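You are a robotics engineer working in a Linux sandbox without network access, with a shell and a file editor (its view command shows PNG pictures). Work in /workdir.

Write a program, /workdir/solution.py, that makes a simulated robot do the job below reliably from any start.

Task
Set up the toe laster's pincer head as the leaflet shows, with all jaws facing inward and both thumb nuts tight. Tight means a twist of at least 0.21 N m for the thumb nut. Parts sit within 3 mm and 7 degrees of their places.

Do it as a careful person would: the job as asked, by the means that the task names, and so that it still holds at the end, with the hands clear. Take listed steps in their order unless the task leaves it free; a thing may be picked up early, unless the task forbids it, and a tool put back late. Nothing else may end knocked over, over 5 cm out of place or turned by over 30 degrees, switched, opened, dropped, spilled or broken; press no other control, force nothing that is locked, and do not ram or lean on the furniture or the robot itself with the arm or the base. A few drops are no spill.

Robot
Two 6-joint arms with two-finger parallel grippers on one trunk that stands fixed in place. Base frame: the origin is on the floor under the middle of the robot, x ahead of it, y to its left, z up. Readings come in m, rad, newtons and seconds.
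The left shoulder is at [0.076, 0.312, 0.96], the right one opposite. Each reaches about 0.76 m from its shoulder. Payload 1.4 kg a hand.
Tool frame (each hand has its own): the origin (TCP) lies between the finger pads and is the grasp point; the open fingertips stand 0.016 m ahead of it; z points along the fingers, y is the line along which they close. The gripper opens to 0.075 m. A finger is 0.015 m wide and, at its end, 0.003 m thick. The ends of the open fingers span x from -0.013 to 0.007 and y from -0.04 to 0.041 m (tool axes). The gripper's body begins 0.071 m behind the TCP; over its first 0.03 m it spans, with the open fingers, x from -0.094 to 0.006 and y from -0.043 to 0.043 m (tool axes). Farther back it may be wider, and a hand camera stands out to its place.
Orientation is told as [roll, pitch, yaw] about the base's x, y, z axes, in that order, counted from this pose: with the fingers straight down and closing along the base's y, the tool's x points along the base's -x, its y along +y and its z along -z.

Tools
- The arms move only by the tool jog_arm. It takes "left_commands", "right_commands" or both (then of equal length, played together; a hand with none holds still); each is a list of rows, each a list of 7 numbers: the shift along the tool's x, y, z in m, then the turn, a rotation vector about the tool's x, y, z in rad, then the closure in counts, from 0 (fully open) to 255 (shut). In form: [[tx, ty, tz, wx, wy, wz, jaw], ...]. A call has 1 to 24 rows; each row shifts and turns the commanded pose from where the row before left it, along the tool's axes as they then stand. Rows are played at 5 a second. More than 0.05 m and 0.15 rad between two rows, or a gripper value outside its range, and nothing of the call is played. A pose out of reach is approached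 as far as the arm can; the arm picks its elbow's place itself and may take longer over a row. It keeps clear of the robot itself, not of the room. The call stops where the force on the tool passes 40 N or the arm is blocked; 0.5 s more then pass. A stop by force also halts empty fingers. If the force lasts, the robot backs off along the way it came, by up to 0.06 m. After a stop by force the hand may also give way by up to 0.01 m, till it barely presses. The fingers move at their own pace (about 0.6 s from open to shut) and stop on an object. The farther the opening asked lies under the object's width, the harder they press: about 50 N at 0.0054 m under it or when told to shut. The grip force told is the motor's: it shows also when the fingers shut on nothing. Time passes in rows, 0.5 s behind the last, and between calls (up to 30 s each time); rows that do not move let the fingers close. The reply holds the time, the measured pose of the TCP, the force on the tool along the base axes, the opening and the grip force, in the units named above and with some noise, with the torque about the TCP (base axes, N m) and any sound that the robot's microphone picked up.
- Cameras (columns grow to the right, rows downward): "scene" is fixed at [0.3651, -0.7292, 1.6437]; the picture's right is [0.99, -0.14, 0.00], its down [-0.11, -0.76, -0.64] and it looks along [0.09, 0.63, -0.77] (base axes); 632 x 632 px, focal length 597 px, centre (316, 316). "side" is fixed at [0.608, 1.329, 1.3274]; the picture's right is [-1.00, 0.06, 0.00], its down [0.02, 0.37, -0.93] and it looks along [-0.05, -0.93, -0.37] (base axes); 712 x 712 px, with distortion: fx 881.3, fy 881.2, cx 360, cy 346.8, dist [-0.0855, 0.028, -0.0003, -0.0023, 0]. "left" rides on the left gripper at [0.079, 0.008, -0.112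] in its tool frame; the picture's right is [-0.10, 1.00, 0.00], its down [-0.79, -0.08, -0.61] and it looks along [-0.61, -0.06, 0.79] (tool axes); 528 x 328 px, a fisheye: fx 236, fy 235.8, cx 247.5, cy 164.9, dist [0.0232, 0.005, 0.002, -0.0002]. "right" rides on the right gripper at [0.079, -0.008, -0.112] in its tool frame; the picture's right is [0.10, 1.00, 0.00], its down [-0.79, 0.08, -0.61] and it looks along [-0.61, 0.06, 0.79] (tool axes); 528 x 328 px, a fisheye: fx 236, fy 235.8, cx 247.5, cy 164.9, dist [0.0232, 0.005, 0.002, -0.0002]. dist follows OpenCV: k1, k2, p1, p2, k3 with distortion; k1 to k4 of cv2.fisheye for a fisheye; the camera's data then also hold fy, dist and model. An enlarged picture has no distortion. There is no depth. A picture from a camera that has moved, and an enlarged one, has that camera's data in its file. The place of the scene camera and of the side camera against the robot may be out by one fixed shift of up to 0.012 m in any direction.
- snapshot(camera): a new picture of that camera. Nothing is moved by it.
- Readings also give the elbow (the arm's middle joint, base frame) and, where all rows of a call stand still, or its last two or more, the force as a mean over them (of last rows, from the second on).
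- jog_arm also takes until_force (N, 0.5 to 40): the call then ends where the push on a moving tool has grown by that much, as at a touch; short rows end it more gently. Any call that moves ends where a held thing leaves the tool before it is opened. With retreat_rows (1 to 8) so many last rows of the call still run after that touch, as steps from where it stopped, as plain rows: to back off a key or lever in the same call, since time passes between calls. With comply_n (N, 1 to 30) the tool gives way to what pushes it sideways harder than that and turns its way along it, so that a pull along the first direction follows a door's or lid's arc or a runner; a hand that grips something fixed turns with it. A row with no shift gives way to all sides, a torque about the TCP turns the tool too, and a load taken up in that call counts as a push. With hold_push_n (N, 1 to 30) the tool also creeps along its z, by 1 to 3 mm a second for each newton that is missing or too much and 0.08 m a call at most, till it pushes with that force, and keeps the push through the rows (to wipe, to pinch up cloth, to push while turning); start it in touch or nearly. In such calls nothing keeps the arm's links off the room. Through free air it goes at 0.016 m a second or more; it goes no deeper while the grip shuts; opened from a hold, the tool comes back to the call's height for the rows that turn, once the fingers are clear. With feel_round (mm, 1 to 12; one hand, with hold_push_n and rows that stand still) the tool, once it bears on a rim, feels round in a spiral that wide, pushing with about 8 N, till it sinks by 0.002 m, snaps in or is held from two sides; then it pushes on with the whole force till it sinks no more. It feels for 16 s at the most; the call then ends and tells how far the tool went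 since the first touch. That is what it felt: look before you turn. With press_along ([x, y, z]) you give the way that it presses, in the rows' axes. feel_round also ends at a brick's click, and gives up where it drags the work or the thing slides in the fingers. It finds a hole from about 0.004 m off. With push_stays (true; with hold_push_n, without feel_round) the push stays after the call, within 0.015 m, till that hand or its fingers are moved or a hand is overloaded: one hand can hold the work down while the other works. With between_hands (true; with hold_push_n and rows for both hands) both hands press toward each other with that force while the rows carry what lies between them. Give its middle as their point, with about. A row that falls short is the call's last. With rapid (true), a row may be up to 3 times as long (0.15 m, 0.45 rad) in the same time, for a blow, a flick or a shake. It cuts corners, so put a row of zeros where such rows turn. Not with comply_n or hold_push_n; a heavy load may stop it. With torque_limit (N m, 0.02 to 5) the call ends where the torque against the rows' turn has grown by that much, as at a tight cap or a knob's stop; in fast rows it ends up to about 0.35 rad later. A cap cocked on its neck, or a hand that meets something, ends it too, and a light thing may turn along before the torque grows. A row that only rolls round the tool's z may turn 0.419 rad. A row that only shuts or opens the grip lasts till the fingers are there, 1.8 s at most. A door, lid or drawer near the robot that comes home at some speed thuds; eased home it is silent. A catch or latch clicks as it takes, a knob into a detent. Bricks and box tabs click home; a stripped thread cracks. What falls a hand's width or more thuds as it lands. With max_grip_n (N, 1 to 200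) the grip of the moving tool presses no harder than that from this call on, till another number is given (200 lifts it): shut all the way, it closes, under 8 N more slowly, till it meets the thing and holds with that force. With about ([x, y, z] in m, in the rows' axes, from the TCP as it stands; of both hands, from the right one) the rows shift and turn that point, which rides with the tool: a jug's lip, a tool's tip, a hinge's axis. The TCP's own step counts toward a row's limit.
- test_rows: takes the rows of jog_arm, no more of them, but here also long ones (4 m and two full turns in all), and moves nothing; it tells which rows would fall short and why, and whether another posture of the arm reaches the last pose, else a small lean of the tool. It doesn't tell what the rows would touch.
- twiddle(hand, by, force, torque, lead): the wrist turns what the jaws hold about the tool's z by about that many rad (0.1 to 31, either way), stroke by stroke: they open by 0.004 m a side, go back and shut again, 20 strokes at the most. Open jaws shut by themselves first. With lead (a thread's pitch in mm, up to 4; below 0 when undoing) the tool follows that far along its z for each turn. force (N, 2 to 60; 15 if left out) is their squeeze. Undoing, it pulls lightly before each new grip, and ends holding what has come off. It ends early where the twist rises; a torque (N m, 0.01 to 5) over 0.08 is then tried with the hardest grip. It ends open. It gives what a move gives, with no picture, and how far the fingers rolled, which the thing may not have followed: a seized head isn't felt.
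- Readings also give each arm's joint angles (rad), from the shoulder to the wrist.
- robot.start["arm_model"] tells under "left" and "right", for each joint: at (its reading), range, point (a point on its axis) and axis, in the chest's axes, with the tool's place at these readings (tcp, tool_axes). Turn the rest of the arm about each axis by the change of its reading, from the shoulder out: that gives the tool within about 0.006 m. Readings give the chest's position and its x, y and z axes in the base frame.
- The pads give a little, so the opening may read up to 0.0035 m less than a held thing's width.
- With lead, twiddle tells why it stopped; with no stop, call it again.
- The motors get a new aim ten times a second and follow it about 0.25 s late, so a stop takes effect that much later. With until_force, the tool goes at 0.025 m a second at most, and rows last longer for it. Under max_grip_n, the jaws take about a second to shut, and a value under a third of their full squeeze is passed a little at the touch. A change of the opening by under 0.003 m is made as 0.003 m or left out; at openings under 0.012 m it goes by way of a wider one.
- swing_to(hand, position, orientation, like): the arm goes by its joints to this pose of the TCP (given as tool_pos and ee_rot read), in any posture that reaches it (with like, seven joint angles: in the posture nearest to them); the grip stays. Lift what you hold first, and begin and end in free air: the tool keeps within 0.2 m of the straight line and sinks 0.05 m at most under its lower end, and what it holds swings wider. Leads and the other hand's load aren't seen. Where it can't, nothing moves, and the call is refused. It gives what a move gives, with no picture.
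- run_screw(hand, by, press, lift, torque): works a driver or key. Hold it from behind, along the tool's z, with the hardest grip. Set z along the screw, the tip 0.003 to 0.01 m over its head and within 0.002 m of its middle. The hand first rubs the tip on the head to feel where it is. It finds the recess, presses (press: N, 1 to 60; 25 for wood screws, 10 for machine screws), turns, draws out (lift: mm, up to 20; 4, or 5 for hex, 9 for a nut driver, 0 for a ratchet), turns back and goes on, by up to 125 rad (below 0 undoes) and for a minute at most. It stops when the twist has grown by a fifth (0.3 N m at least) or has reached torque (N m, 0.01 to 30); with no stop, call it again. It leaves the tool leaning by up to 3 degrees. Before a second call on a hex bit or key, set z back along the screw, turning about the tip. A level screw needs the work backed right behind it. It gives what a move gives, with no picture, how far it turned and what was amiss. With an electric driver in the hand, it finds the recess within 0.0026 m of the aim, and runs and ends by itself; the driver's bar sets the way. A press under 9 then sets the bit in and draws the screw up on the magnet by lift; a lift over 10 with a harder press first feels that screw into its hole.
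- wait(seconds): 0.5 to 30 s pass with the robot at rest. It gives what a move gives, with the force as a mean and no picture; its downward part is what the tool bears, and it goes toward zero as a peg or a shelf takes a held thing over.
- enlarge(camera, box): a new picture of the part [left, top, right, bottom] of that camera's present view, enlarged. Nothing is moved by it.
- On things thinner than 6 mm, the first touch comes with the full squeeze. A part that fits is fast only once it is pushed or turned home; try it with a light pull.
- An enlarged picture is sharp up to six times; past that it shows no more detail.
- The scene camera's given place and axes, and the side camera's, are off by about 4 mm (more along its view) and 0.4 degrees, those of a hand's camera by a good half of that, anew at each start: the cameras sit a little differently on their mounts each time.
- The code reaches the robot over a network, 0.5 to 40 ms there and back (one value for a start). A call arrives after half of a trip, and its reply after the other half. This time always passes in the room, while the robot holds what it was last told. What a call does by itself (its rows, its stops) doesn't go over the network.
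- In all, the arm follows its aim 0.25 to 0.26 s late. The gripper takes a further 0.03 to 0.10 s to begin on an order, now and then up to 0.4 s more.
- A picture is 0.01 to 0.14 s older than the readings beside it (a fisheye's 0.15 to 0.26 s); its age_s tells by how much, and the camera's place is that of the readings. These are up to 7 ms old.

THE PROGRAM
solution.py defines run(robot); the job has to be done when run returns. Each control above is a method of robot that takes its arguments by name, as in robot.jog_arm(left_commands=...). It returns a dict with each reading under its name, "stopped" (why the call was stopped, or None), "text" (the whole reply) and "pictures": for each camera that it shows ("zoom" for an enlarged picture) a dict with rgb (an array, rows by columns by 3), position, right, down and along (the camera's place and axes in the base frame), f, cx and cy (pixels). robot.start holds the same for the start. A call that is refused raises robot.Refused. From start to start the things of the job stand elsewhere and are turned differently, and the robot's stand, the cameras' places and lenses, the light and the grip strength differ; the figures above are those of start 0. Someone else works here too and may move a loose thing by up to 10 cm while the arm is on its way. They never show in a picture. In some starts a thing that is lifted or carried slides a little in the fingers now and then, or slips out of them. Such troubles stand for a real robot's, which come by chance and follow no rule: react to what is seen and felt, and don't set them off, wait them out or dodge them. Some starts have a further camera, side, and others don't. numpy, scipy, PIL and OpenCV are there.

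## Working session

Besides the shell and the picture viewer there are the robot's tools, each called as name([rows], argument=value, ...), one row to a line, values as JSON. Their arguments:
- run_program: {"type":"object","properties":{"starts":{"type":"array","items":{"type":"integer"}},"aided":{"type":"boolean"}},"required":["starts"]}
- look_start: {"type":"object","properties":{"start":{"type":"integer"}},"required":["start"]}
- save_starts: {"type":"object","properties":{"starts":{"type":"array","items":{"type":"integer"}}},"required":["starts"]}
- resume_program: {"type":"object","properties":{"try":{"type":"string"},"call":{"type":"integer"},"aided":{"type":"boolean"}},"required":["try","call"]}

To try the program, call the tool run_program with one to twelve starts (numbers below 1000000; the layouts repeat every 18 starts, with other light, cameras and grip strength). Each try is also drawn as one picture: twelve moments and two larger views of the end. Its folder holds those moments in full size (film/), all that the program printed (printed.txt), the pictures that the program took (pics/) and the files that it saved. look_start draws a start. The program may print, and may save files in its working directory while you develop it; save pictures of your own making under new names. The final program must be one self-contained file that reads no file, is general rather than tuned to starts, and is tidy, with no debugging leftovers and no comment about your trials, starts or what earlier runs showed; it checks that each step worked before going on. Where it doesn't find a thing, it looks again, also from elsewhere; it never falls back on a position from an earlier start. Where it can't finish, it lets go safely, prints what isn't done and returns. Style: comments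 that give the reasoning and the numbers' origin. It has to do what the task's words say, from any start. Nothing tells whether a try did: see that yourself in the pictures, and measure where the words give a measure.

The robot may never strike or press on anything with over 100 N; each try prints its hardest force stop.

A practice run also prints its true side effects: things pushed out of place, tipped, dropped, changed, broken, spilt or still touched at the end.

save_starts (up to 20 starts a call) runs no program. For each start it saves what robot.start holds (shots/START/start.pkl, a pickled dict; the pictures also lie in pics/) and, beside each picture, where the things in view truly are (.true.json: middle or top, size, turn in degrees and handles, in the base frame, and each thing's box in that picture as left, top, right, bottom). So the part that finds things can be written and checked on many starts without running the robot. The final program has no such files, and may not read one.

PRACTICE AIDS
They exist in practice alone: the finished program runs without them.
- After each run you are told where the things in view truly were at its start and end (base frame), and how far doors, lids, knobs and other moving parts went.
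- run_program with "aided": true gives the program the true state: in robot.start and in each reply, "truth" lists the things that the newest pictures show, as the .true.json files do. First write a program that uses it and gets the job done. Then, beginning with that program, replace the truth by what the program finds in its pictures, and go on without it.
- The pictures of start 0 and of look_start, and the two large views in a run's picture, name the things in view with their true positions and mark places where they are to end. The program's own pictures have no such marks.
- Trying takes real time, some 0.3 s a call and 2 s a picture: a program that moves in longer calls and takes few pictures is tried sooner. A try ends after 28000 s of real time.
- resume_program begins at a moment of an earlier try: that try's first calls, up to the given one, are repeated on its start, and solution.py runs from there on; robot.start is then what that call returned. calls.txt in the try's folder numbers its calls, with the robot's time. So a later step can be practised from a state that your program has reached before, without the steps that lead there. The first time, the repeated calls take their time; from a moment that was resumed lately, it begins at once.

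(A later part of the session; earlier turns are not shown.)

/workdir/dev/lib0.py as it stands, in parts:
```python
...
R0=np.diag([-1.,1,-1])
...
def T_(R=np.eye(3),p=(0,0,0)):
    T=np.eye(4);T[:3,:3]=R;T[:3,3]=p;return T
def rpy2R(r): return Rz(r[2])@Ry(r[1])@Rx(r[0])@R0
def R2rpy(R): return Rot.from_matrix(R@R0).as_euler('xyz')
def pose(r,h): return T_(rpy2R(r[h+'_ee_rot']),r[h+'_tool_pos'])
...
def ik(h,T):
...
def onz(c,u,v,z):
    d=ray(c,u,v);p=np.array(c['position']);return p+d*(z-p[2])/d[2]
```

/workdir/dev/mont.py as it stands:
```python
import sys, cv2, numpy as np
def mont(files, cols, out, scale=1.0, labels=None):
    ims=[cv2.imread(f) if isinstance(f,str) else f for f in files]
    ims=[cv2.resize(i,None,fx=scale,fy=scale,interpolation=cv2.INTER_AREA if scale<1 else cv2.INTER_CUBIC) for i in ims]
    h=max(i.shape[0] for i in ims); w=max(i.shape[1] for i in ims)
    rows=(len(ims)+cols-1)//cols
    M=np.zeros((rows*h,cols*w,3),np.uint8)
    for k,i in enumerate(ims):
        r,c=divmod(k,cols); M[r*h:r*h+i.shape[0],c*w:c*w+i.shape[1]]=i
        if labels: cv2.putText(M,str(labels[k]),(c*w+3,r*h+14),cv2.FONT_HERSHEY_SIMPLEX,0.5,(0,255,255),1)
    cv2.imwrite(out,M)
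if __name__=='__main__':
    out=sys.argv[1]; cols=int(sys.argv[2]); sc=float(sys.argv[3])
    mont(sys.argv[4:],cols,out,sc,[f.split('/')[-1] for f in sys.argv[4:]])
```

```bash
cd /workdir; cat > solution.py <<'EOF'
import sys, os, time
print(os.getcwd(), os.path.exists('/workdir/dev/lib0.py'), os.cpu_count())
sys.path.insert(0,'/workdir/dev')
from lib0 import *
def show(r,h,t0,tag):
    print(tag, 'dt %.2f'%(time.time()-t0), 't',r['time'], r['stopped'], r[h+'_tool_pos'], r[h+'_ee_rot'], r[h+'_force'], r[h+'_torque'], r[h+'_gripper_width'], list(r.get('pictures',{})))
def run(robot):
    h='right'
    t0=time.time(); r=robot.swing_to(hand='left',position=[0.28,0.40,1.02],orientation=[0,0,0]); show(r,'left',t0,'swingL'); print(r['text'])
    t0=time.time(); r=robot.swing_to(hand=h,position=[0.33,-0.03,0.92],orientation=[0,0,0]); show(r,h,t0,'swing')
    t0=time.time(); r=robot.jog_arm(right_commands=[[0,0,0,0,0,0,0]]); show(r,h,t0,'jog0'); print(r['text'])
    t0=time.time(); r=robot.jog_arm(right_commands=[[0,0,0,0,0,0,0]]*3); show(r,h,t0,'jog0')
    for k in range(4):
        t0=time.time(); r=robot.jog_arm(right_commands=[[-0.002,0,0,0,0,0,0]]); show(r,h,t0,'jog x')
    for k in range(4):
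        t0=time.time(); r=robot.jog_arm(right_commands=[[0.002,0,0,0,0,0,0]]); show(r,h,t0,'jog -x')
    t0=time.time(); r=robot.wait(seconds=0.5); show(r,h,t0,'wait')
    t0=time.time(); r=robot.snapshot(camera='right'); print(time.time()-t0, r.keys(), r['text'])
    for box in ([0,0,528,328],[100,0,428,328],[170,70,330,230],[220,130,300,210]):
        t0=time.time(); r=robot.enlarge(camera='right',box=box); print(time.time()-t0,r.keys(), r['text'],{k:(v if k!='rgb' else v.shape) for k,v in r['pictures']['zoom'].items()})
    t0=time.time(); r=robot.test_rows(right_commands=[[-0.5,0,0,0,0,0,0]]); print(time.time()-t0, r)
EOF
```

```text
(no output)
```

run_program(starts=[1])

```text
start 1: the program ran to its end; ended at 11 s after 19 calls; force stops 0; side effects: none; picture: runs/004_start1/film.png
truly, at the start (base frame, m): toe pincer middle [0.394, -0.17, 0.777], turned -94.0 degrees; corner pincer middle [0.205, 0.14, 0.777], turned -112.0 degrees; corner pincer middle [0.446, -0.18, 0.777], turned 50.0 degrees; side pincer middle [0.246, 0.344, 0.783], turned -90.0 degrees; side pincer middle [0.214, -0.2, 0.783], turned -82.0 degrees; side pincer middle [0.246, 0.252, 0.783], turned -90.0 degrees; side pincer middle [0.246, 0.206, 0.783], turned -90.0 degrees; insole pad middle [0.322, 0.493, 0.75], turned -126.0 degrees; last guide middle [0.216, -0.025, 0.759], turned -169.0 degrees; wiper plate middle [0.471, 0.366, 0.745], turned 170.0 degrees; wiper plate middle [0.44, -0.364, 0.745], turned 92.0 degrees; thumb nut middle [0.399, 0.163, 0.748], turned 20.0 degrees; thumb nut middle [0.51, -0.168, 0.748], turned -86.0 degrees; pincer holder middle [0.25, 0.275, 0.75], turned -90.0 degrees; pincer holder middle [0.226, -0.254, 0.75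], turned -82.0 degrees
truly, at the end (base frame, m): toe pincer middle [0.394, -0.17, 0.777], turned -94.0 degrees; corner pincer middle [0.205, 0.14, 0.777], turned -112.0 degrees; corner pincer middle [0.446, -0.18, 0.777], turned 50.0 degrees; side pincer middle [0.246, 0.344, 0.783], turned -90.0 degrees; side pincer middle [0.214, -0.2, 0.783], turned -82.0 degrees; side pincer middle [0.246, 0.252, 0.783], turned -90.0 degrees; side pincer middle [0.246, 0.206, 0.783], turned -90.0 degrees; insole pad middle [0.322, 0.493, 0.75], turned -126.0 degrees; last guide middle [0.216, -0.025, 0.759], turned -169.0 degrees; wiper plate middle [0.471, 0.366, 0.745], turned 170.0 degrees; wiper plate middle [0.44, -0.364, 0.745], turned 92.0 degrees; thumb nut middle [0.399, 0.163, 0.748], turned 20.0 degrees; thumb nut middle [0.51, -0.168, 0.748], turned -86.0 degrees; pincer holder middle [0.25, 0.275, 0.75], turned -90.0 degrees; pincer holder middle [0.226, -0.254, 0.75], turned -82.0 degrees; leaflet middle [0.739, 0.073, 0.873], turned -84.0 degrees
 -0.02] 0.0751 []
jog -x dt 0.38 t 8.9 None [0.3323, -0.0273, 0.9203] [0.007, 0.004, 0.0] [1.6, 1.1, -0.7] [-0.02, 0.03, 0.01] 0.0751 []
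jog -x dt 0.36 t 9.6 None [0.3301, -0.0288, 0.9181] [0.0, 0.012, 0.002] [0.4, 1.4, -0.2] [0.02, 0.03, -0.01] 0.0751 []
wait dt 0.46 t 10.6 None [0.33, -0.0289, 0.918] [0.0, 0.012, 0.002] [1.9, 0.8, -0.1] [0.02, 0.02, 0.03] 0.0751 []
0.826343297958374 dict_keys(['stopped', 'text', 'taken', 'pictures']) taken
0.6299264430999756 dict_keys(['stopped', 'text', '0.52 times; it has an f, cx and cy of its own', 'pictures']) 0.52 times; it has an f, cx and cy of its own {'position': array([ 0.2519, -0.0364,  1.0315]), 'right': array([-0.0967,  0.9953,  0.0006]), 'down': array([0.7938, 0.0767, 0.6033]), 'along': array([ 0.6005,  0.0588, -0.7975]), 'f': 123.1, 'cx': 263.8, 'cy': 263.8, 'age_s': 0.221, 'rgb': (528, 528, 3)}
0.6077237129211426 dict_keys(['stopped', 'text', '1.06 times; it has an f, cx and cy of its own', 'pictures']) 1.06 times; it has an f, cx and cy of its own {'position': array([ 0.2519, -0.0364,  1.0315]), 'right': array([-0.0967,  0.9953,  0.0006]), 'down': array([0.7938, 0.0767, 0.6033]), 'along': array([ 0.6005,  0.0588, -0.7975]), 'f': 250.0, 'cx': 226.8, 'cy': 265.9, 'age_s': 0.231, 'rgb': (528, 528, 3)}
0.6024224758148193 dict_keys(['stopped', 'text', '3.01 times; it has an f, cx and cy of its own', 'pictures']) 3.01 times; it has an f, cx and cy of its own {'position': array([ 0.2519, -0.0364,  1.0315]), 'right': array([-0.0967,  0.9953,  0.0006]), 'down': array([0.7938, 0.0767, 0.6033]), 'along': array([ 0.6005,  0.0588, -0.7975]), 'f': 711.0, 'cx': 254.9, 'cy': 316.3, 'age_s': 0.241, 'rgb': (528, 528, 3)}
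0.561497688293457 dict_keys(['stopped', 'text', '6.43 times; it has an f, cx and cy of its own', 'pictures']) 6.43 times; it has an f, cx and cy of its own {'position': array([ 0.2519, -0.0364,  1.0315]), 'right': array([-0.0967,  0.9953,  0.0006]), 'down': array([0.7939, 0.0767, 0.6033]), 'along': array([ 0.6005,  0.0588, -0.7975]), 'f': 1518.6, 'cx': 180.0, 'cy': 229.6, 'age_s': 0.217, 'rgb': (528, 528, 3)}
0.08003377914428711 {'stopped': None, 'text': 'right hand would fall short: row 1 (row 1: joint 4 at its end (1 is at the shoulder); short by 0.409 m and 0.0 rad; no clear posture reaches the last pose from here)', 'right hand would fall short': 'row 1 (row 1: joint 4 at its end (1 is at the shoulder); short by 0.409 m and 0.0 rad; no clear posture reaches the last pose from here)', 'pictures': {}}
```

```bash
cd /workdir; cat runs/004_start1/printed.txt | cut -c1-400 | head -70; ls runs/004_start1 runs/004_start1/pics; python3 dev/mont.py view/a.png 3 1 runs/004_start1/pics/00[1-5]_*.png
```

```text
/workdir/runs/004_start1 True 2
swingL dt 0.77 t 1.3 None [0.2811, 0.4012, 1.0147] [0.012, 0.012, 0.002] [0.9, -0.1, -0.4] [0.02, 0.02, 0.0] 0.0751 []
time: 1.3
left_tool_pos: [0.2811, 0.4012, 1.0147]
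left_ee_rot: [0.012, 0.012, 0.002]
left_force: [0.9, -0.1, -0.4]
left_torque: [0.02, 0.02, 0.0]
left_gripper_width: 0.0751
left_finger_force: 0.0
left_joint angles: [-0.356, 0.058, 0.0, 1.63, 1.461, 1.587, -0.354]
left_elbow: [0.093, 0.3118, 1.224]
right_tool_pos: [0.2687, -0.0425, 1.0046]
right_ee_rot: [0.019, 0.0, 0.005]
right_force: [0.0, -0.1, -0.6]
right_torque: [-0.01, 0.01, -0.01]
right_gripper_width: 0.0751
right_finger_force: 0.0
right_joint angles: [0.789, 0.342, 0.0, 1.326, 1.461, 1.557, 0.785]
right_elbow: [0.1361, -0.2231, 1.2092]
chest position: [-0.0001, 0.0, 0.9601]
chest axes: [[1.0, 0.0001, 0.0], [-0.0001, 1.0, 0.0], [0.0, 0.0, 1.0]]
swing dt 0.49 t 2.1 None [0.3257, -0.0292, 0.9216] [0.005, 0.011, 0.003] [-1.3, -1.8, 0.2] [-0.01, 0.03, 0.04] 0.0751 []
jog0 dt 0.38 t 2.8 None [0.3263, -0.0296, 0.9218] [0.005, 0.01, 0.001] [-0.2, 0.1, -0.3] [-0.02, 0.02, 0.0] 0.0751 []
time: 2.8
left_tool_pos: [0.2811, 0.401, 1.0147]
left_ee_rot: [0.007, 0.01, 0.003]
left_force: [-0.3, -0.5, -0.7]
left_mean force: [-0.19, -0.45, -0.59]
left_torque: [0.01, -0.01, 0.01]
left_gripper_width: 0.0751
left_finger_force: 0.1
left_joint angles: [-0.36, 0.058, 0.0, 1.63, 1.461, 1.58, -0.356]
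left_elbow: [0.093, 0.3118, 1.224]
right_tool_pos: [0.3263, -0.0296, 0.9218]
right_ee_rot: [0.005, 0.01, 0.001]
right_force: [-0.2, 0.1, -0.3]
right_mean force: [-0.48, -0.63, 0.38]
right_torque: [-0.02, 0.02, 0.0]
right_gripper_width: 0.0751
right_finger_force: 0.1
right_joint angles: [0.712, 0.565, 0.0, 1.33, 1.25, 1.56, 0.712]
right_elbow: [0.1821, -0.194, 1.1828]
right joints allow a turn about the tool's z of: [1.222, -2.793]
chest position: [-0.0001, 0.0, 0.9601]
chest axes: [[1.0, 0.0, 0.0], [0.0, 1.0, 0.0], [0.0, 0.0, 1.0]]
jog0 dt 0.56 t 4.0 None [0.3264, -0.0296, 0.9218] [0.005, 0.01, 0.001] [-1.2, 0.8, -0.3] [0.02, 0.05, -0.01] 0.0751 []
jog x dt 0.41 t 4.7 None [0.3268, -0.03, 0.9217] [0.005, 0.01, 0.001] [-0.3, -0.5, 0.3] [-0.01, 0.0, 0.0] 0.0751 []
jog x dt 0.55 t 5.4 None [0.3308, -0.0288, 0.923] [0.01, 0.002, 0.0] [0.2, -0.4, 0.7] [-0.01, 0.01, 0.01] 0.0751 []
jog x dt 0.54 t 6.1 None [0.3321, -0.0288, 0.9223] [0.009, 0.002, -0.001] [-1.9, -1.0, -0.8] [0.0, 0.0, 0.0] 0.0751 []
jog x dt 0.37 t 6.8 None [0.3356, -0.0265, 0.9229] [0.014, -0.003, -0.003] [-1.2, -0.6, -0.6] [0.01, 0.01, -0.03] 0.0751 []
jog -x dt 0.36 t 7.5 None [0.3356, -0.0262, 0.9231] [0.016, -0.005, -0.002] [1.6, 1.1, 0.4] [0.01, 0.01, 0.0] 0.0751 []
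jog -x dt 0.38 t 8.2 None [0.3349, -0.0261, 0.9227] [0.014, -0.003, -0.002] [0.8, 1.8, 0.0] [0.0, 0.01, -0.02] 0.0751 []
jog -x dt 0.38 t 8.9 None [0.3323, -0.0273, 0.9203] [0.007, 0.004, 0.0] [1.6, 1.1, -0.7] [-0.02, 0.03, 0.01] 0.0751 []
jog -x dt 0.36 t 9.6 None [0.3301, -0.0288, 0.9181] [0.0, 0.012, 0.002] [0.4, 1.4, -0.2] [0.02, 0.03, -0.01] 0.0751 []
wait dt 0.46 t 10.6 None [0.33, -0.0289, 0.918] [0.0, 0.012, 0.002] [1.9, 0.8, -0.1] [0.02, 0.02, 0.03] 0.0751 []
0.826343297958374 dict_keys(['stopped', 'text', 'taken', 'pictures']) taken
0.6299264430999756 dict_keys(['stopped', 'text', '0.52 times; it has an f, cx and cy of its own', 'pictures']) 0.52 times; it has an f, cx and cy of its own {'position': array([ 0.2519, -0.0364,  1.0315]), 'right': array([-0.0967,  0.9953,  0.0006]), 'down': array([0.7938, 0.0767, 0.6033]), 'along': array([ 0.6005,  0.0588, -0.7975]), 'f': 123.1, 'cx': 263.8, 'cy': 263.8, 'age_s': 0.221, 'rgb': (5
0.6077237129211426 dict_keys(['stopped', 'text', '1.06 times; it has an f, cx and cy of its own', 'pictures']) 1.06 times; it has an f, cx and cy of its own {'position': array([ 0.2519, -0.0364,  1.0315]), 'right': array([-0.0967,  0.9953,  0.0006]), 'down': array([0.7938, 0.0767, 0.6033]), 'along': array([ 0.6005,  0.0588, -0.7975]), 'f': 250.0, 'cx': 226.8, 'cy': 265.9, 'age_s': 0.231, 'rgb': (5
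0.6024224758148193 dict_keys(['stopped', 'text', '3.01 times; it has an f, cx and cy of its own', 'pictures']) 3.01 times; it has an f, cx and cy of its own {'position': array([ 0.2519, -0.0364,  1.0315]), 'right': array([-0.0967,  0.9953,  0.0006]), 'down': array([0.7938, 0.0767, 0.6033]), 'along': array([ 0.6005,  0.0588, -0.7975]), 'f': 711.0, 'cx': 254.9, 'cy': 316.3, 'age_s': 0.241, 'rgb': (5
0.561497688293457 dict_keys(['stopped', 'text', '6.43 times; it has an f, cx and cy of its own', 'pictures']) 6.43 times; it has an f, cx and cy of its own {'position': array([ 0.2519, -0.0364,  1.0315]), 'right': array([-0.0967,  0.9953,  0.0006]), 'down': array([0.7939, 0.0767, 0.6033]), 'along': array([ 0.6005,  0.0588, -0.7975]), 'f': 1518.6, 'cx': 180.0, 'cy': 229.6, 'age_s': 0.217, 'rgb': (5
0.08003377914428711 {'stopped': None, 'text': 'right hand would fall short: row 1 (row 1: joint 4 at its end (1 is at the shoulder); short by 0.409 m and 0.0 rad; no clear posture reaches the last pose from here)', 'right hand would fall short': 'row 1 (row 1: joint 4 at its end (1 is at the shoulder); short by 0.409 m and 0.0 rad; no clear posture reaches the last pose from here)', 'pictures': {}
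runs/004_start1:
calls.txt
film
film.png
pics
printed.txt
solution.py

runs/004_start1/pics:
000_left.json
000_left.png
000_right.json
000_right.png
000_scene.json
000_scene.png
000_side.json
000_side.png
016_right.json
016_right.png
017_zoom.json
017_zoom.png
018_zoom.json
018_zoom.png
019_zoom.json
019_zoom.png
020_zoom.json
020_zoom.png[ WARN:0@0.008] global loadsave.cpp:275 findDecoder imread_('runs/004_start1/pics/00[1-5]_*.png'): can't open/read file: check file path/integrity
Traceback (most recent call last):
  File "/workdir/dev/mont.py", line 14, in <module>
    mont(sys.argv[4:],cols,out,sc,[f.split('/')[-1] for f in sys.argv[4:]])
    ~~~~^^^^^^^^^^^^^^^^^^^^^^^^^^^^^^^^^^^^^^^^^^^^^^^^^^^^^^^^^^^^^^^^^^^
  File "/workdir/dev/mont.py", line 4, in mont
    ims=[cv2.resize(i,None,fx=scale,fy=scale,interpolation=cv2.INTER_AREA if scale<1 else cv2.INTER_CUBIC) for i in ims]
         ~~~~~~~~~~^^^^^^^^^^^^^^^^^^^^^^^^^^^^^^^^^^^^^^^^^^^^^^^^^^^^^^^^^^^^^^^^^^^^^^^^^^^^^^^^^^^^^^^
cv2.error: OpenCV(4.12.0) /io/opencv/modules/imgproc/src/resize.cpp:4208: error: (-215:Assertion failed) !ssize.empty() in function 'resize'
```

View /workdir/view/a.png

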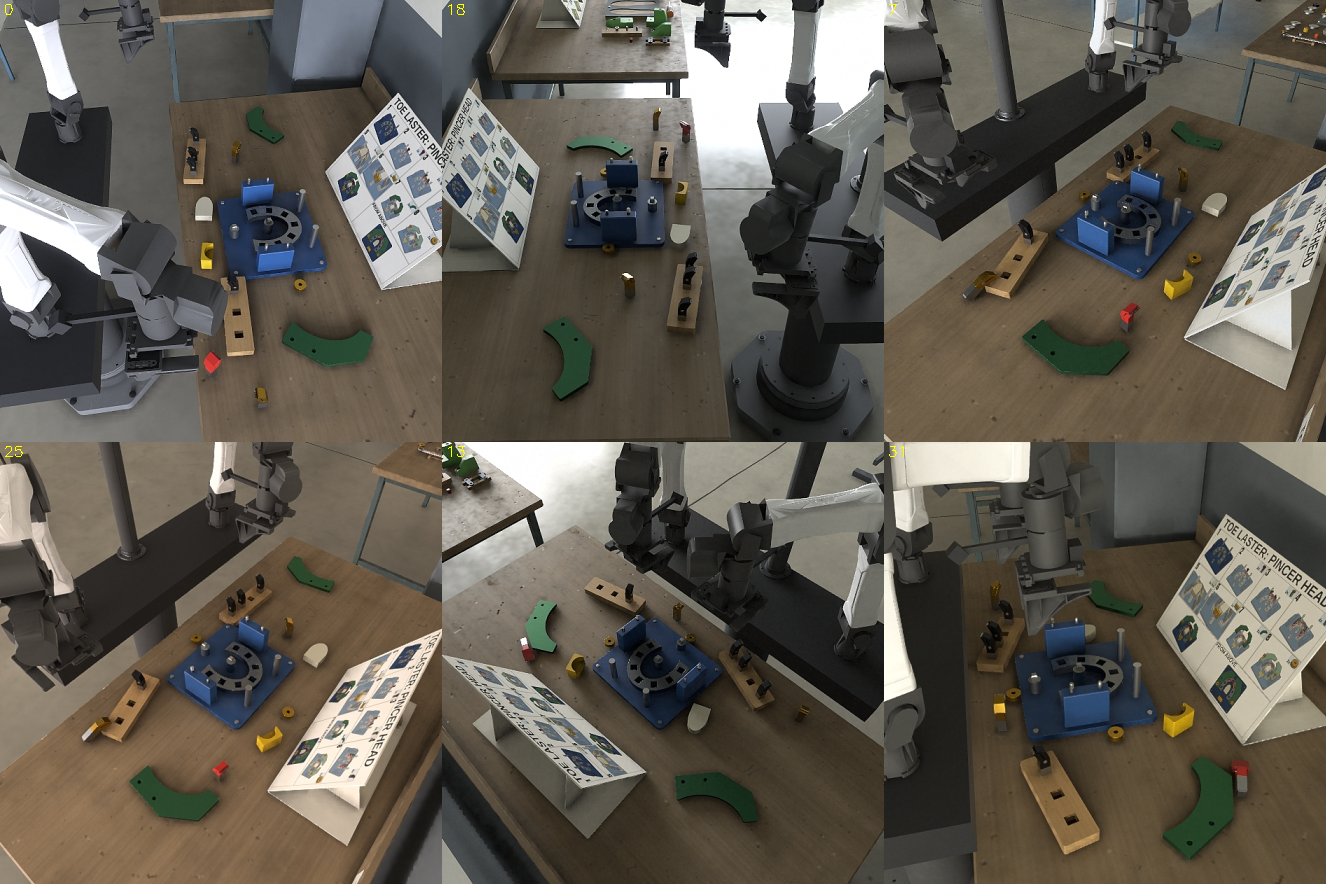

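```bash
cd /workdir; python3 dev/mont.py view/a.png 3 1 runs/004_start1/pics/0[12][06789]_*.png
```

```text
(no output)
```

View /workdir/view/a.png

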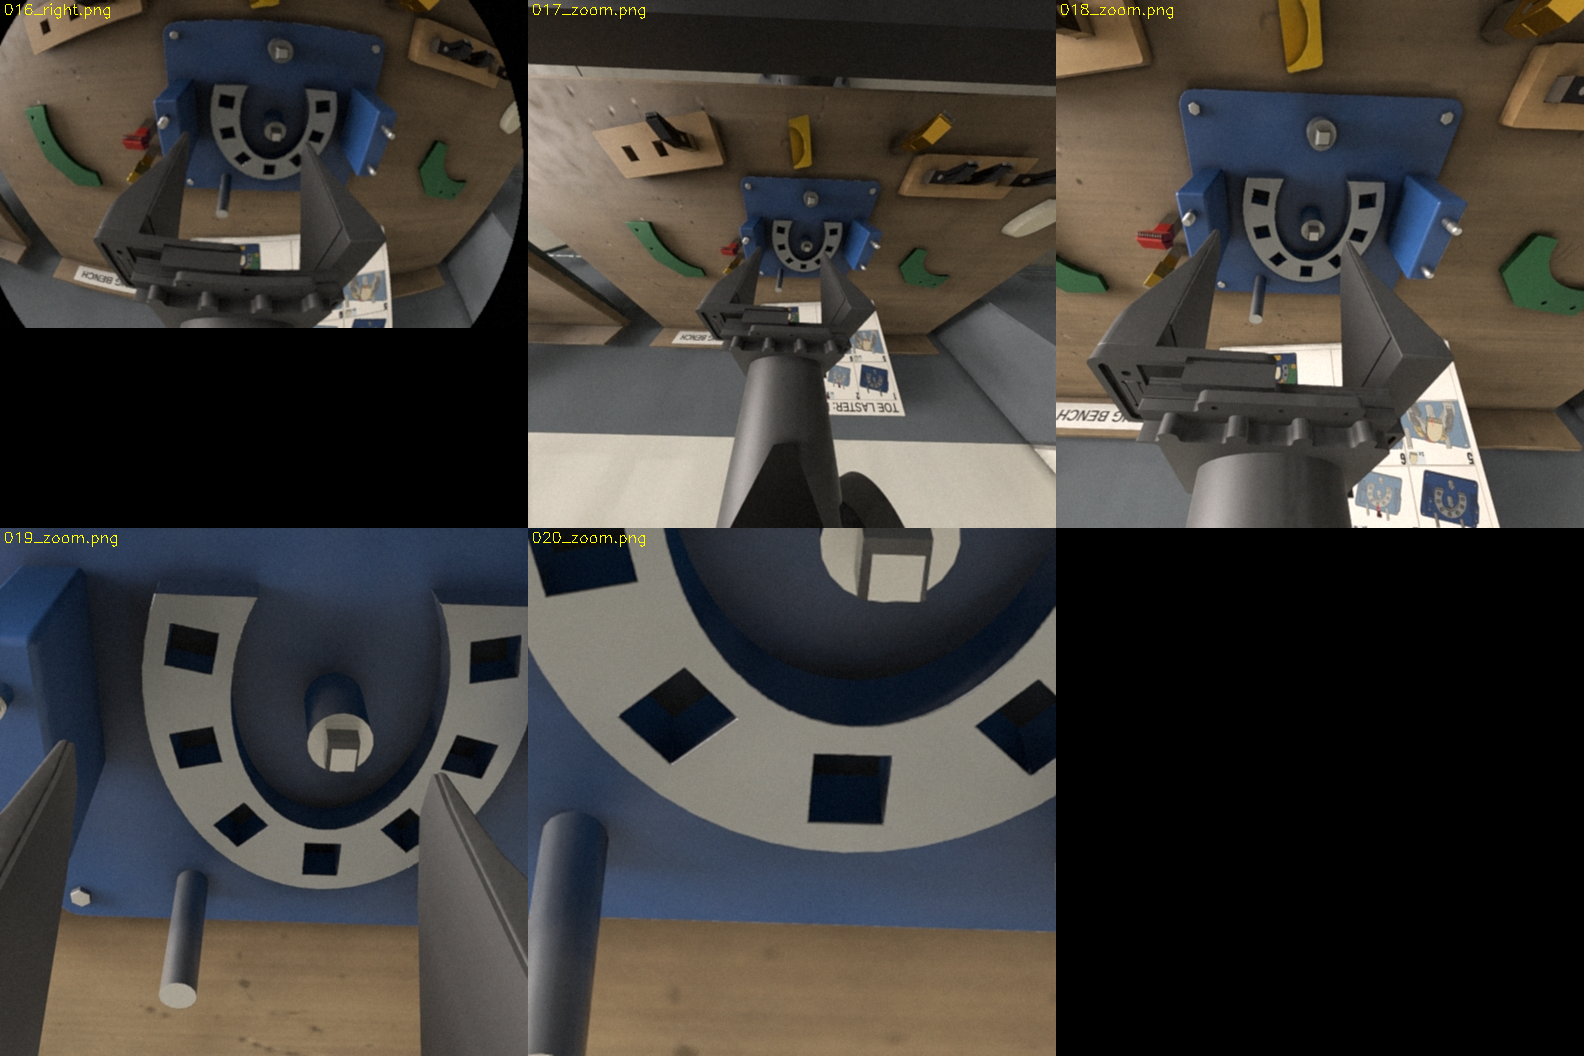

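```bash
cd /workdir; cat >> dev/lib0.py <<'EOF'
CAMP={'left':np.array([0.079,0.008,-0.112]),'right':np.array([0.079,-0.008,-0.112])}
def camR(h):
    s=1 if h=='right' else -1
    M=np.array([[0.10*s,1,0],[-0.79,0.08*s,-0.61],[-0.61,0.06*s,0.79]]).T
    u,_,v=np.linalg.svd(M);return u@v
def fisheye(Pc):
    r=np.hypot(Pc[:,0],Pc[:,1]);th=np.arctan2(r,Pc[:,2]);td=th*(1+0.0232*th**2+0.005*th**4+0.002*th**6-0.0002*th**8)
    return np.c_[247.5+236*td*Pc[:,0]/r,164.9+235.8*td*Pc[:,1]/r]
def zoom_hand(robot,h,T,P,rad):
    C=T@T_(camR(h),CAMP[h]);pc=C[:3,:3].T@(np.array(P)-C[:3,3])
    uv=fisheye(pc[None])[0];w=236*rad/np.linalg.norm(pc)
    box=[max(0,uv[0]-w),max(0,uv[1]-w),min(528,uv[0]+w),min(328,uv[1]+w)]
    return robot.enlarge(camera=h,box=[int(round(b)) for b in box])
def zoom_fixed(robot,name,P,rad):
    c=robot.start['pictures'][name];d=np.array(P)-c['position'];z=d@c['along'];n=c['rgb'].shape[0]
    u=c['cx']+c['f']*(d@c['right'])/z;v=c['cy']+c['f']*(d@c['down'])/z;w=c['f']*rad/z
    return robot.enlarge(camera=name,box=[int(round(b)) for b in [max(0,u-w),max(0,v-w),min(n,u+w),min(n,v+w)]])
def swing(robot,h,T):
    return robot.swing_to(hand=h,position=[float(x) for x in T[:3,3]],orientation=[float(x) for x in R2rpy(T[:3,:3])])
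EOF
cat > solution.py <<'EOF'
import sys, os, time
sys.path.insert(0,'/workdir/dev')
from lib0 import *
def run(robot):
    log=[]
    things={}
    for t in robot.start['truth']: things[(t['name'],tuple(t['centre']))]=t
    n=[0]
    def keep(r,tag,rr=None):
        p=dict(r['pictures']['zoom']); p['tag']=tag; p['read']=None if rr is None else {k:v for k,v in rr.items() if k not in('pictures','truth','text')}
        log.append(p)
    park={'left':T_(R0,(0.2,0.52,1.05)),'right':T_(R0,(0.2,-0.52,1.05))}
    for h in park: swing(robot,h,park[h])
    # head
    c=robot.start['pictures']['scene']
    r=robot.snapshot(camera='scene');c=r['pictures']['scene'];im=c['rgb'].astype(int)
    m=((im[...,2]>1.5*im[...,0])&(im[...,2]>1.2*im[...,1])&(im[...,2]>25)).astype(np.uint8)
    m=cv2.morphologyEx(m,cv2.MORPH_CLOSE,np.ones((9,9)))
    k,l,st,ce=cv2.connectedComponentsWithStats(m);j=1+np.argmax(st[1:,4]);H=onz(c,*ce[j],0.77);print('head',H)
    for cam in ('scene','side'):
        keep(zoom_fixed(robot,cam,H,0.17),('head',cam))
        for d in [(-.06,-.07),(.06,-.07),(.06,.07),(-.06,.07)]: keep(zoom_fixed(robot,cam,H+[d[0],d[1],0.02],0.09),('head',cam))
        for t in things.values():
            if t['name'] in('leaflet',): continue
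            try: keep(zoom_fixed(robot,cam,t['centre'],max(0.05,0.65*max(t['size']))),(t['name'],cam,t))
            except robot.Refused as e: print(e)
    for h in ('right','left'):
        s=1 if h=='left' else -1
        for yaw,pitch in [(0,0),(0,0.55),(-s*1.2,0.0),(s*0.5,-0.3),(-s*1.9,0.3)]:
            R=rpy2R([0,pitch,yaw]);T=T_(R,H+[0,0,0.13]-0.04*R[:,2]+0.04*R[:,0]*0)
            if ik(h,T) is None: print('no ik',h,yaw,pitch);continue
            try: swing(robot,h,T)
            except robot.Refused as e: print(e);continue
            r=robot.wait(seconds=0.5);T=pose(r,h)
            keep(zoom_hand(robot,h,T,H,0.17),('head',h),r)
            for d in [(-.06,-.06),(.05,-.06),(.05,.06),(-.06,.06)]:
                try: keep(zoom_hand(robot,h,T,H+[d[0],d[1],0.02],0.075),('head',h),r)
                except robot.Refused as e: print(e)
        for t in things.values():
            if t['name'] in('leaflet',) or t['centre'][1]*s<-0.0: continue
            if t['name']=='side pincer' and s>0: continue
            P=np.array(t['centre']);b=np.arctan2(P[1]-s*0.3,P[0]-0.06)
            got=0
            for dy,pitch in [(0,0.5),(0,-0.3),(1.3,-0.2),(-1.3,-0.2),(0,0),(0.7,-0.4),(-0.7,-0.4)]:
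                R=rpy2R([0,pitch,b+dy]);dist=0.17 if max(t['size'])<0.1 else 0.22
                C=R@camR(h);look=C@np.array([0,-0.3,0.95])
                T=T_(R,P-dist*look-R@CAMP[h]);T[2,3]=max(T[2,3],0.875)
                if ik(h,T) is None or got>=4 or (T[:3,3]+R@CAMP[h])[0]<0.2: continue
                try: swing(robot,h,T_(R,T[:3,3]+[0,0,0.06]));swing(robot,h,T)
                except robot.Refused as e: print(e);continue
                r=robot.wait(seconds=0.5);got+=1
                try: keep(zoom_hand(robot,h,pose(r,h),P,max(0.05,0.7*max(t['size']))),(t['name'],h,t),r)
                except robot.Refused as e: print(e)
                swing(robot,h,T_(R,T[:3,3]+[0,0,0.06]))
        swing(robot,h,park[h])
    pickle.dump(log,open('log.pkl','wb'))
    print(len(log))
EOF
```

```text
(no output)
```

run_program(starts=[5,15], aided=true)

```text
start 5: the program crashed; ended at 0 s after 1 calls; force stops 0; side effects: none; picture: runs/005_start5/film.png
truly, at the start (base frame, m): toe pincer middle [0.309, -0.224, 0.777], turned -58.0 degrees; corner pincer middle [0.465, 0.298, 0.777], turned 146.0 degrees; corner pincer middle [0.36, -0.437, 0.777], turned 40.0 degrees; side pincer middle [0.221, 0.323, 0.783], turned -85.0 degrees; side pincer middle [0.27, -0.263, 0.783], turned -89.0 degrees; side pincer middle [0.23, 0.232, 0.783], turned -85.0 degrees; side pincer middle [0.234, 0.186, 0.783], turned -85.0 degrees; insole pad middle [0.428, 0.17, 0.75], turned 79.0 degrees; last guide middle [0.232, -0.483, 0.759], turned 79.0 degrees; wiper plate middle [0.365, 0.365, 0.745], turned 173.0 degrees; wiper plate middle [0.506, -0.315, 0.745], turned 96.0 degrees; thumb nut middle [0.443, 0.232, 0.748], turned -90.0 degrees; thumb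 nut middle [0.201, -0.33, 0.748], turned 71.0 degrees; pincer holder middle [0.232, 0.255, 0.75], turned -85.0 degrees; pincer holder middle [0.276, -0.318, 0.75], turned -89.0 degrees; leaflet middle [0.66, 0.028, 0.873], turned -93.0 degrees
truly, at the end (base frame, m): toe pincer middle [0.309, -0.224, 0.777], turned -58.0 degrees; corner pincer middle [0.465, 0.298, 0.777], turned 146.0 degrees; corner pincer middle [0.36, -0.437, 0.777], turned 40.0 degrees; side pincer middle [0.221, 0.323, 0.783], turned -85.0 degrees; side pincer middle [0.27, -0.263, 0.783], turned -89.0 degrees; side pincer middle [0.23, 0.232, 0.783], turned -85.0 degrees; side pincer middle [0.234, 0.186, 0.783], turned -85.0 degrees; insole pad middle [0.428, 0.17, 0.75], turned 79.0 degrees; last guide middle [0.232, -0.483, 0.759], turned 79.0 degrees; wiper plate middle [0.365, 0.365, 0.745], turned 173.0 degrees; wiper plate middle [0.506, -0.315, 0.745], turned 96.0 degrees; thumb nut middle [0.443, 0.232, 0.748], turned -90.0 degrees; thumb nut middle [0.201, -0.33, 0.748], turned 71.0 degrees; pincer holder middle [0.232, 0.255, 0.75], turned -85.0 degrees; pincer holder middle [0.276, -0.318, 0.75], turned -89.0 degrees; leaflet middle [0.66, 0.028, 0.873], turned -93.0 degrees
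Traceback (most recent call last):
  File "solution.py", line 13, in run
    for h in park: swing(robot,h,park[h])
                   ~~~~~^^^^^^^^^^^^^^^^^
  File "/workdir/dev/lib0.py", line 58, in swing
    return robot.swing_to(hand=h,position=[float(x) for x in T[:3,3]],orientation=[float(x) for x in R2rpy(T[:3,:3])])
           ~~~~~~~~~~~~~~^^^^^^^^^^^^^^^^^^^^^^^^^^^^^^^^^^^^^^^^^^^^^^^^^^^^^^^^^^^^^^^^^^^^^^^^^^^^^^^^^^^^^^^^^^^^^
Refused: it found no way there; nothing moved

start 15: the program crashed; ended at 0 s after 1 calls; force stops 0; side effects: none; picture: runs/005_start15/film.png
truly, at the start (base frame, m): toe pincer middle [0.324, -0.213, 0.777], turned 167.0 degrees; corner pincer middle [0.365, 0.317, 0.777], turned -100.0 degrees; corner pincer middle [0.236, -0.462, 0.777], turned -48.0 degrees; side pincer middle [0.26, 0.4, 0.783], turned -87.0 degrees; side pincer middle [0.245, -0.22, 0.783], turned -90.0 degrees; side pincer middle [0.265, 0.308, 0.783], turned -87.0 degrees; side pincer middle [0.268, 0.262, 0.783], turned -87.0 degrees; insole pad middle [0.489, 0.252, 0.75], turned 90.0 degrees; last guide middle [0.477, -0.225, 0.759], turned 104.0 degrees; wiper plate middle [0.55, 0.391, 0.745], turned 175.0 degrees; wiper plate middle [0.433, -0.352, 0.745], turned 86.0 degrees; thumb nut middle [0.565, 0.104, 0.748], turned -53.0 degrees; thumb nut middle [0.244, -0.096, 0.748], turned -153.0 degrees; pincer holder middle [0.268, 0.331, 0.75], turned -87.0 degrees; pincer holder middle [0.25, -0.275, 0.75], turned -90.0 degrees
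truly, at the end (base frame, m): toe pincer middle [0.324, -0.213, 0.777], turned 167.0 degrees; corner pincer middle [0.365, 0.317, 0.777], turned -100.0 degrees; corner pincer middle [0.236, -0.462, 0.777], turned -48.0 degrees; side pincer middle [0.26, 0.4, 0.783], turned -87.0 degrees; side pincer middle [0.245, -0.22, 0.783], turned -90.0 degrees; side pincer middle [0.265, 0.308, 0.783], turned -87.0 degrees; side pincer middle [0.268, 0.262, 0.783], turned -87.0 degrees; insole pad middle [0.489, 0.252, 0.75], turned 90.0 degrees; last guide middle [0.477, -0.225, 0.759], turned 104.0 degrees; wiper plate middle [0.55, 0.391, 0.745], turned 175.0 degrees; wiper plate middle [0.433, -0.352, 0.745], turned 86.0 degrees; thumb nut middle [0.565, 0.104, 0.748], turned -53.0 degrees; thumb nut middle [0.244, -0.096, 0.748], turned -153.0 degrees; pincer holder middle [0.268, 0.331, 0.75], turned -87.0 degrees; pincer holder middle [0.25, -0.275, 0.75], turned -90.0 degrees
Traceback (most recent call last):
  File "solution.py", line 13, in run
    for h in park: swing(robot,h,park[h])
                   ~~~~~^^^^^^^^^^^^^^^^^
  File "/workdir/dev/lib0.py", line 58, in swing
    return robot.swing_to(hand=h,position=[float(x) for x in T[:3,3]],orientation=[float(x) for x in R2rpy(T[:3,:3])])
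           ~~~~~~~~~~~~~~^^^^^^^^^^^^^^^^^^^^^^^^^^^^^^^^^^^^^^^^^^^^^^^^^^^^^^^^^^^^^^^^^^^^^^^^^^^^^^^^^^^^^^^^^^^^^
Refused: it found no way there; nothing moved
```

```bash
cd /workdir; ls runs
```

```text
002_start0
004_start1
005_start15
005_start5
```

```bash
cd /workdir; python3 - <<'EOF'
import sys; sys.path.insert(0,'dev')
from lib0 import *
print(ik('left',T_(R0,(0.2,0.52,1.05))))
for z in (0.9,0.95,1.0,1.02,1.05,1.1):
    print(z,[ (round(x,2)) for x in np.arange(0.1,0.7,0.02) if ik('left',T_(R0,(x,0.3,z))) is not None][::30], [ (round(x,2)) for x in np.arange(0.1,0.7,0.02) if ik('left',T_(R0,(x,0.3,z))) is not None][-1:])
EOF
sed -i 's/(0.2,0.52,1.05)/(0.25,0.50,1.0)/; s/(0.2,-0.52,1.05)/(0.25,-0.50,1.0)/' solution.py
```

```text
None
0.9 [np.float64(0.1)] [np.float64(0.5)]
0.95 [np.float64(0.1)] [np.float64(0.46)]
1.0 [np.float64(0.16)] [np.float64(0.4)]
1.02 [np.float64(0.2)] [np.float64(0.36)]
1.05 [] []
1.1 [] []
```

run_program(starts=[5,15], aided=true)

```text
start 5: the program ran to its end; ended at 181 s after 278 calls; force stops 0; side effects: none; picture: runs/006_start5/film.png
truly, at the start (base frame, m): toe pincer middle [0.309, -0.224, 0.777], turned -58.0 degrees; corner pincer middle [0.465, 0.298, 0.777], turned 146.0 degrees; corner pincer middle [0.36, -0.437, 0.777], turned 40.0 degrees; side pincer middle [0.221, 0.323, 0.783], turned -85.0 degrees; side pincer middle [0.27, -0.263, 0.783], turned -89.0 degrees; side pincer middle [0.23, 0.232, 0.783], turned -85.0 degrees; side pincer middle [0.234, 0.186, 0.783], turned -85.0 degrees; insole pad middle [0.428, 0.17, 0.75], turned 79.0 degrees; last guide middle [0.232, -0.483, 0.759], turned 79.0 degrees; wiper plate middle [0.365, 0.365, 0.745], turned 173.0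 degrees; wiper plate middle [0.506, -0.315, 0.745], turned 96.0 degrees; thumb nut middle [0.443, 0.232, 0.748], turned -90.0 degrees; thumb nut middle [0.201, -0.33, 0.748], turned 71.0 degrees; pincer holder middle [0.232, 0.255, 0.75], turned -85.0 degrees; pincer holder middle [0.276, -0.318, 0.75], turned -89.0 degrees; leaflet middle [0.66, 0.028, 0.873], turned -93.0 degrees
truly, at the end (base frame, m): toe pincer middle [0.309, -0.224, 0.777], turned -58.0 degrees; corner pincer middle [0.465, 0.298, 0.777], turned 146.0 degrees; corner pincer middle [0.36, -0.437, 0.777], turned 40.0 degrees; side pincer middle [0.221, 0.323, 0.783], turned -85.0 degrees; side pincer middle [0.27, -0.263, 0.783], turned -89.0 degrees; side pincer middle [0.23, 0.232, 0.783], turned -85.0 degrees; side pincer middle [0.234, 0.186, 0.783], turned -85.0 degrees; insole pad middle [0.428, 0.17, 0.75], turned 79.0 degrees; last guide middle [0.232, -0.483, 0.759], turned 79.0 degrees; wiper plate middle [0.365, 0.365, 0.745], turned 173.0 degrees; wiper plate middle [0.506, -0.315, 0.745], turned 96.0 degrees; thumb nut middle [0.443, 0.232, 0.748], turned -90.0 degrees; thumb nut middle [0.201, -0.33, 0.748], turned 71.0 degrees; pincer holder middle [0.276, -0.318, 0.75], turned -89.0 degrees; pincer holder middle [0.232, 0.255, 0.75], turned -85.0 degrees
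head [ 0.3892 -0.0526  0.77  ]
no ik right 0 0.55
no ik right 1.9 0.3
it found no way there; nothing moved
it found no way there; nothing moved
it found no way there; nothing moved
it found no way there; nothing moved
it found no way there; nothing moved
no ik left 0 0
no ik left 0 0.55
no ik left -1.2 0.0
no ik left -1.9 0.3
100

start 15: the program ran to its end; ended at 141 s after 229 calls; force stops 0; side effects: none; picture: runs/006_start15/film.png
truly, at the start (base frame, m): toe pincer middle [0.324, -0.213, 0.777], turned 167.0 degrees; corner pincer middle [0.365, 0.317, 0.777], turned -100.0 degrees; corner pincer middle [0.236, -0.462, 0.777], turned -48.0 degrees; side pincer middle [0.26, 0.4, 0.783], turned -87.0 degrees; side pincer middle [0.245, -0.22, 0.783], turned -90.0 degrees; side pincer middle [0.265, 0.308, 0.783], turned -87.0 degrees; side pincer middle [0.268, 0.262, 0.783], turned -87.0 degrees; insole pad middle [0.489, 0.252, 0.75], turned 90.0 degrees; last guide middle [0.477, -0.225, 0.759], turned 104.0 degrees; wiper plate middle [0.55, 0.391, 0.745], turned 175.0 degrees; wiper plate middle [0.433, -0.352, 0.745], turned 86.0 degrees; thumb nut middle [0.565, 0.104, 0.748], turned -53.0 degrees; thumb nut middle [0.244, -0.096, 0.748], turned -153.0 degrees; pincer holder middle [0.268, 0.331, 0.75], turned -87.0 degrees; pincer holder middle [0.25, -0.275, 0.75], turned -90.0 degrees
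truly, at the end (base frame, m): toe pincer middle [0.324, -0.213, 0.777], turned 167.0 degrees; corner pincer middle [0.365, 0.317, 0.777], turned -100.0 degrees; corner pincer middle [0.236, -0.462, 0.777], turned -48.0 degrees; side pincer middle [0.26, 0.4, 0.783], turned -87.0 degrees; side pincer middle [0.245, -0.22, 0.783], turned -90.0 degrees; side pincer middle [0.265, 0.308, 0.783], turned -87.0 degrees; side pincer middle [0.268, 0.262, 0.783], turned -87.0 degrees; insole pad middle [0.489, 0.252, 0.75], turned 90.0 degrees; last guide middle [0.477, -0.225, 0.759], turned 104.0 degrees; wiper plate middle [0.55, 0.391, 0.745], turned 175.0 degrees; wiper plate middle [0.433, -0.352, 0.745], turned 86.0 degrees; thumb nut middle [0.565, 0.104, 0.748], turned -53.0 degrees; thumb nut middle [0.244, -0.096, 0.748], turned -153.0 degrees; pincer holder middle [0.268, 0.331, 0.75], turned -87.0 degrees; pincer holder middle [0.25, -0.275, 0.75], turned -90.0 degrees
head [ 0.3877 -0.0114  0.77  ]
no ik right 0 0
no ik right 0 0.55
no ik right 1.2 0.0
no ik right 1.9 0.3
it found no way there; nothing moved
it found no way there; nothing moved
it found no way there; nothing moved
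it found no way there; nothing moved
no ik left 0 0
no ik left 0 0.55
no ik left -1.2 0.0
no ik left -1.9 0.3
it found no way there; nothing moved
it found no way there; nothing moved
it found no way there; nothing moved
it found no way there; nothing moved
it found no way there; nothing moved
it found no way there; nothing moved
82
```

```bash
cd /workdir; ls runs
```

```text
002_start0
004_start1
005_start15
005_start5
006_start15
006_start5
```

```bash
cd /workdir; cat > dev/showlog.py <<'EOF'
import sys,pickle,cv2; sys.path.insert(0,'/workdir/dev')
from mont import mont
def load(runs):
    L=[]
    for r in runs: L+=pickle.load(open(f'/workdir/runs/{r}/log.pkl','rb'))
    return L
if __name__=='__main__':
    L=load(['006_start5','006_start15'])
    sel=[(i,p) for i,p in enumerate(L) if p['tag'][0]==sys.argv[1]]
    n=int(sys.argv[2])
    if len(sys.argv)>4: sel=[s for s in sel if s[0] in map(int,sys.argv[4].split(','))]
    mont([cv2.resize(p['rgb'][...,::-1],(n,n),interpolation=cv2.INTER_AREA) for i,p in sel],int(sys.argv[3]),'/workdir/view/a.png',1,[f"{i} {p['tag'][1]}" for i,p in sel])
EOF
python3 dev/showlog.py "toe pincer" 380 4; cp view/a.png view/b.png;  python3 dev/showlog.py "corner pincer" 300 5
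```

```text
(no output)
```

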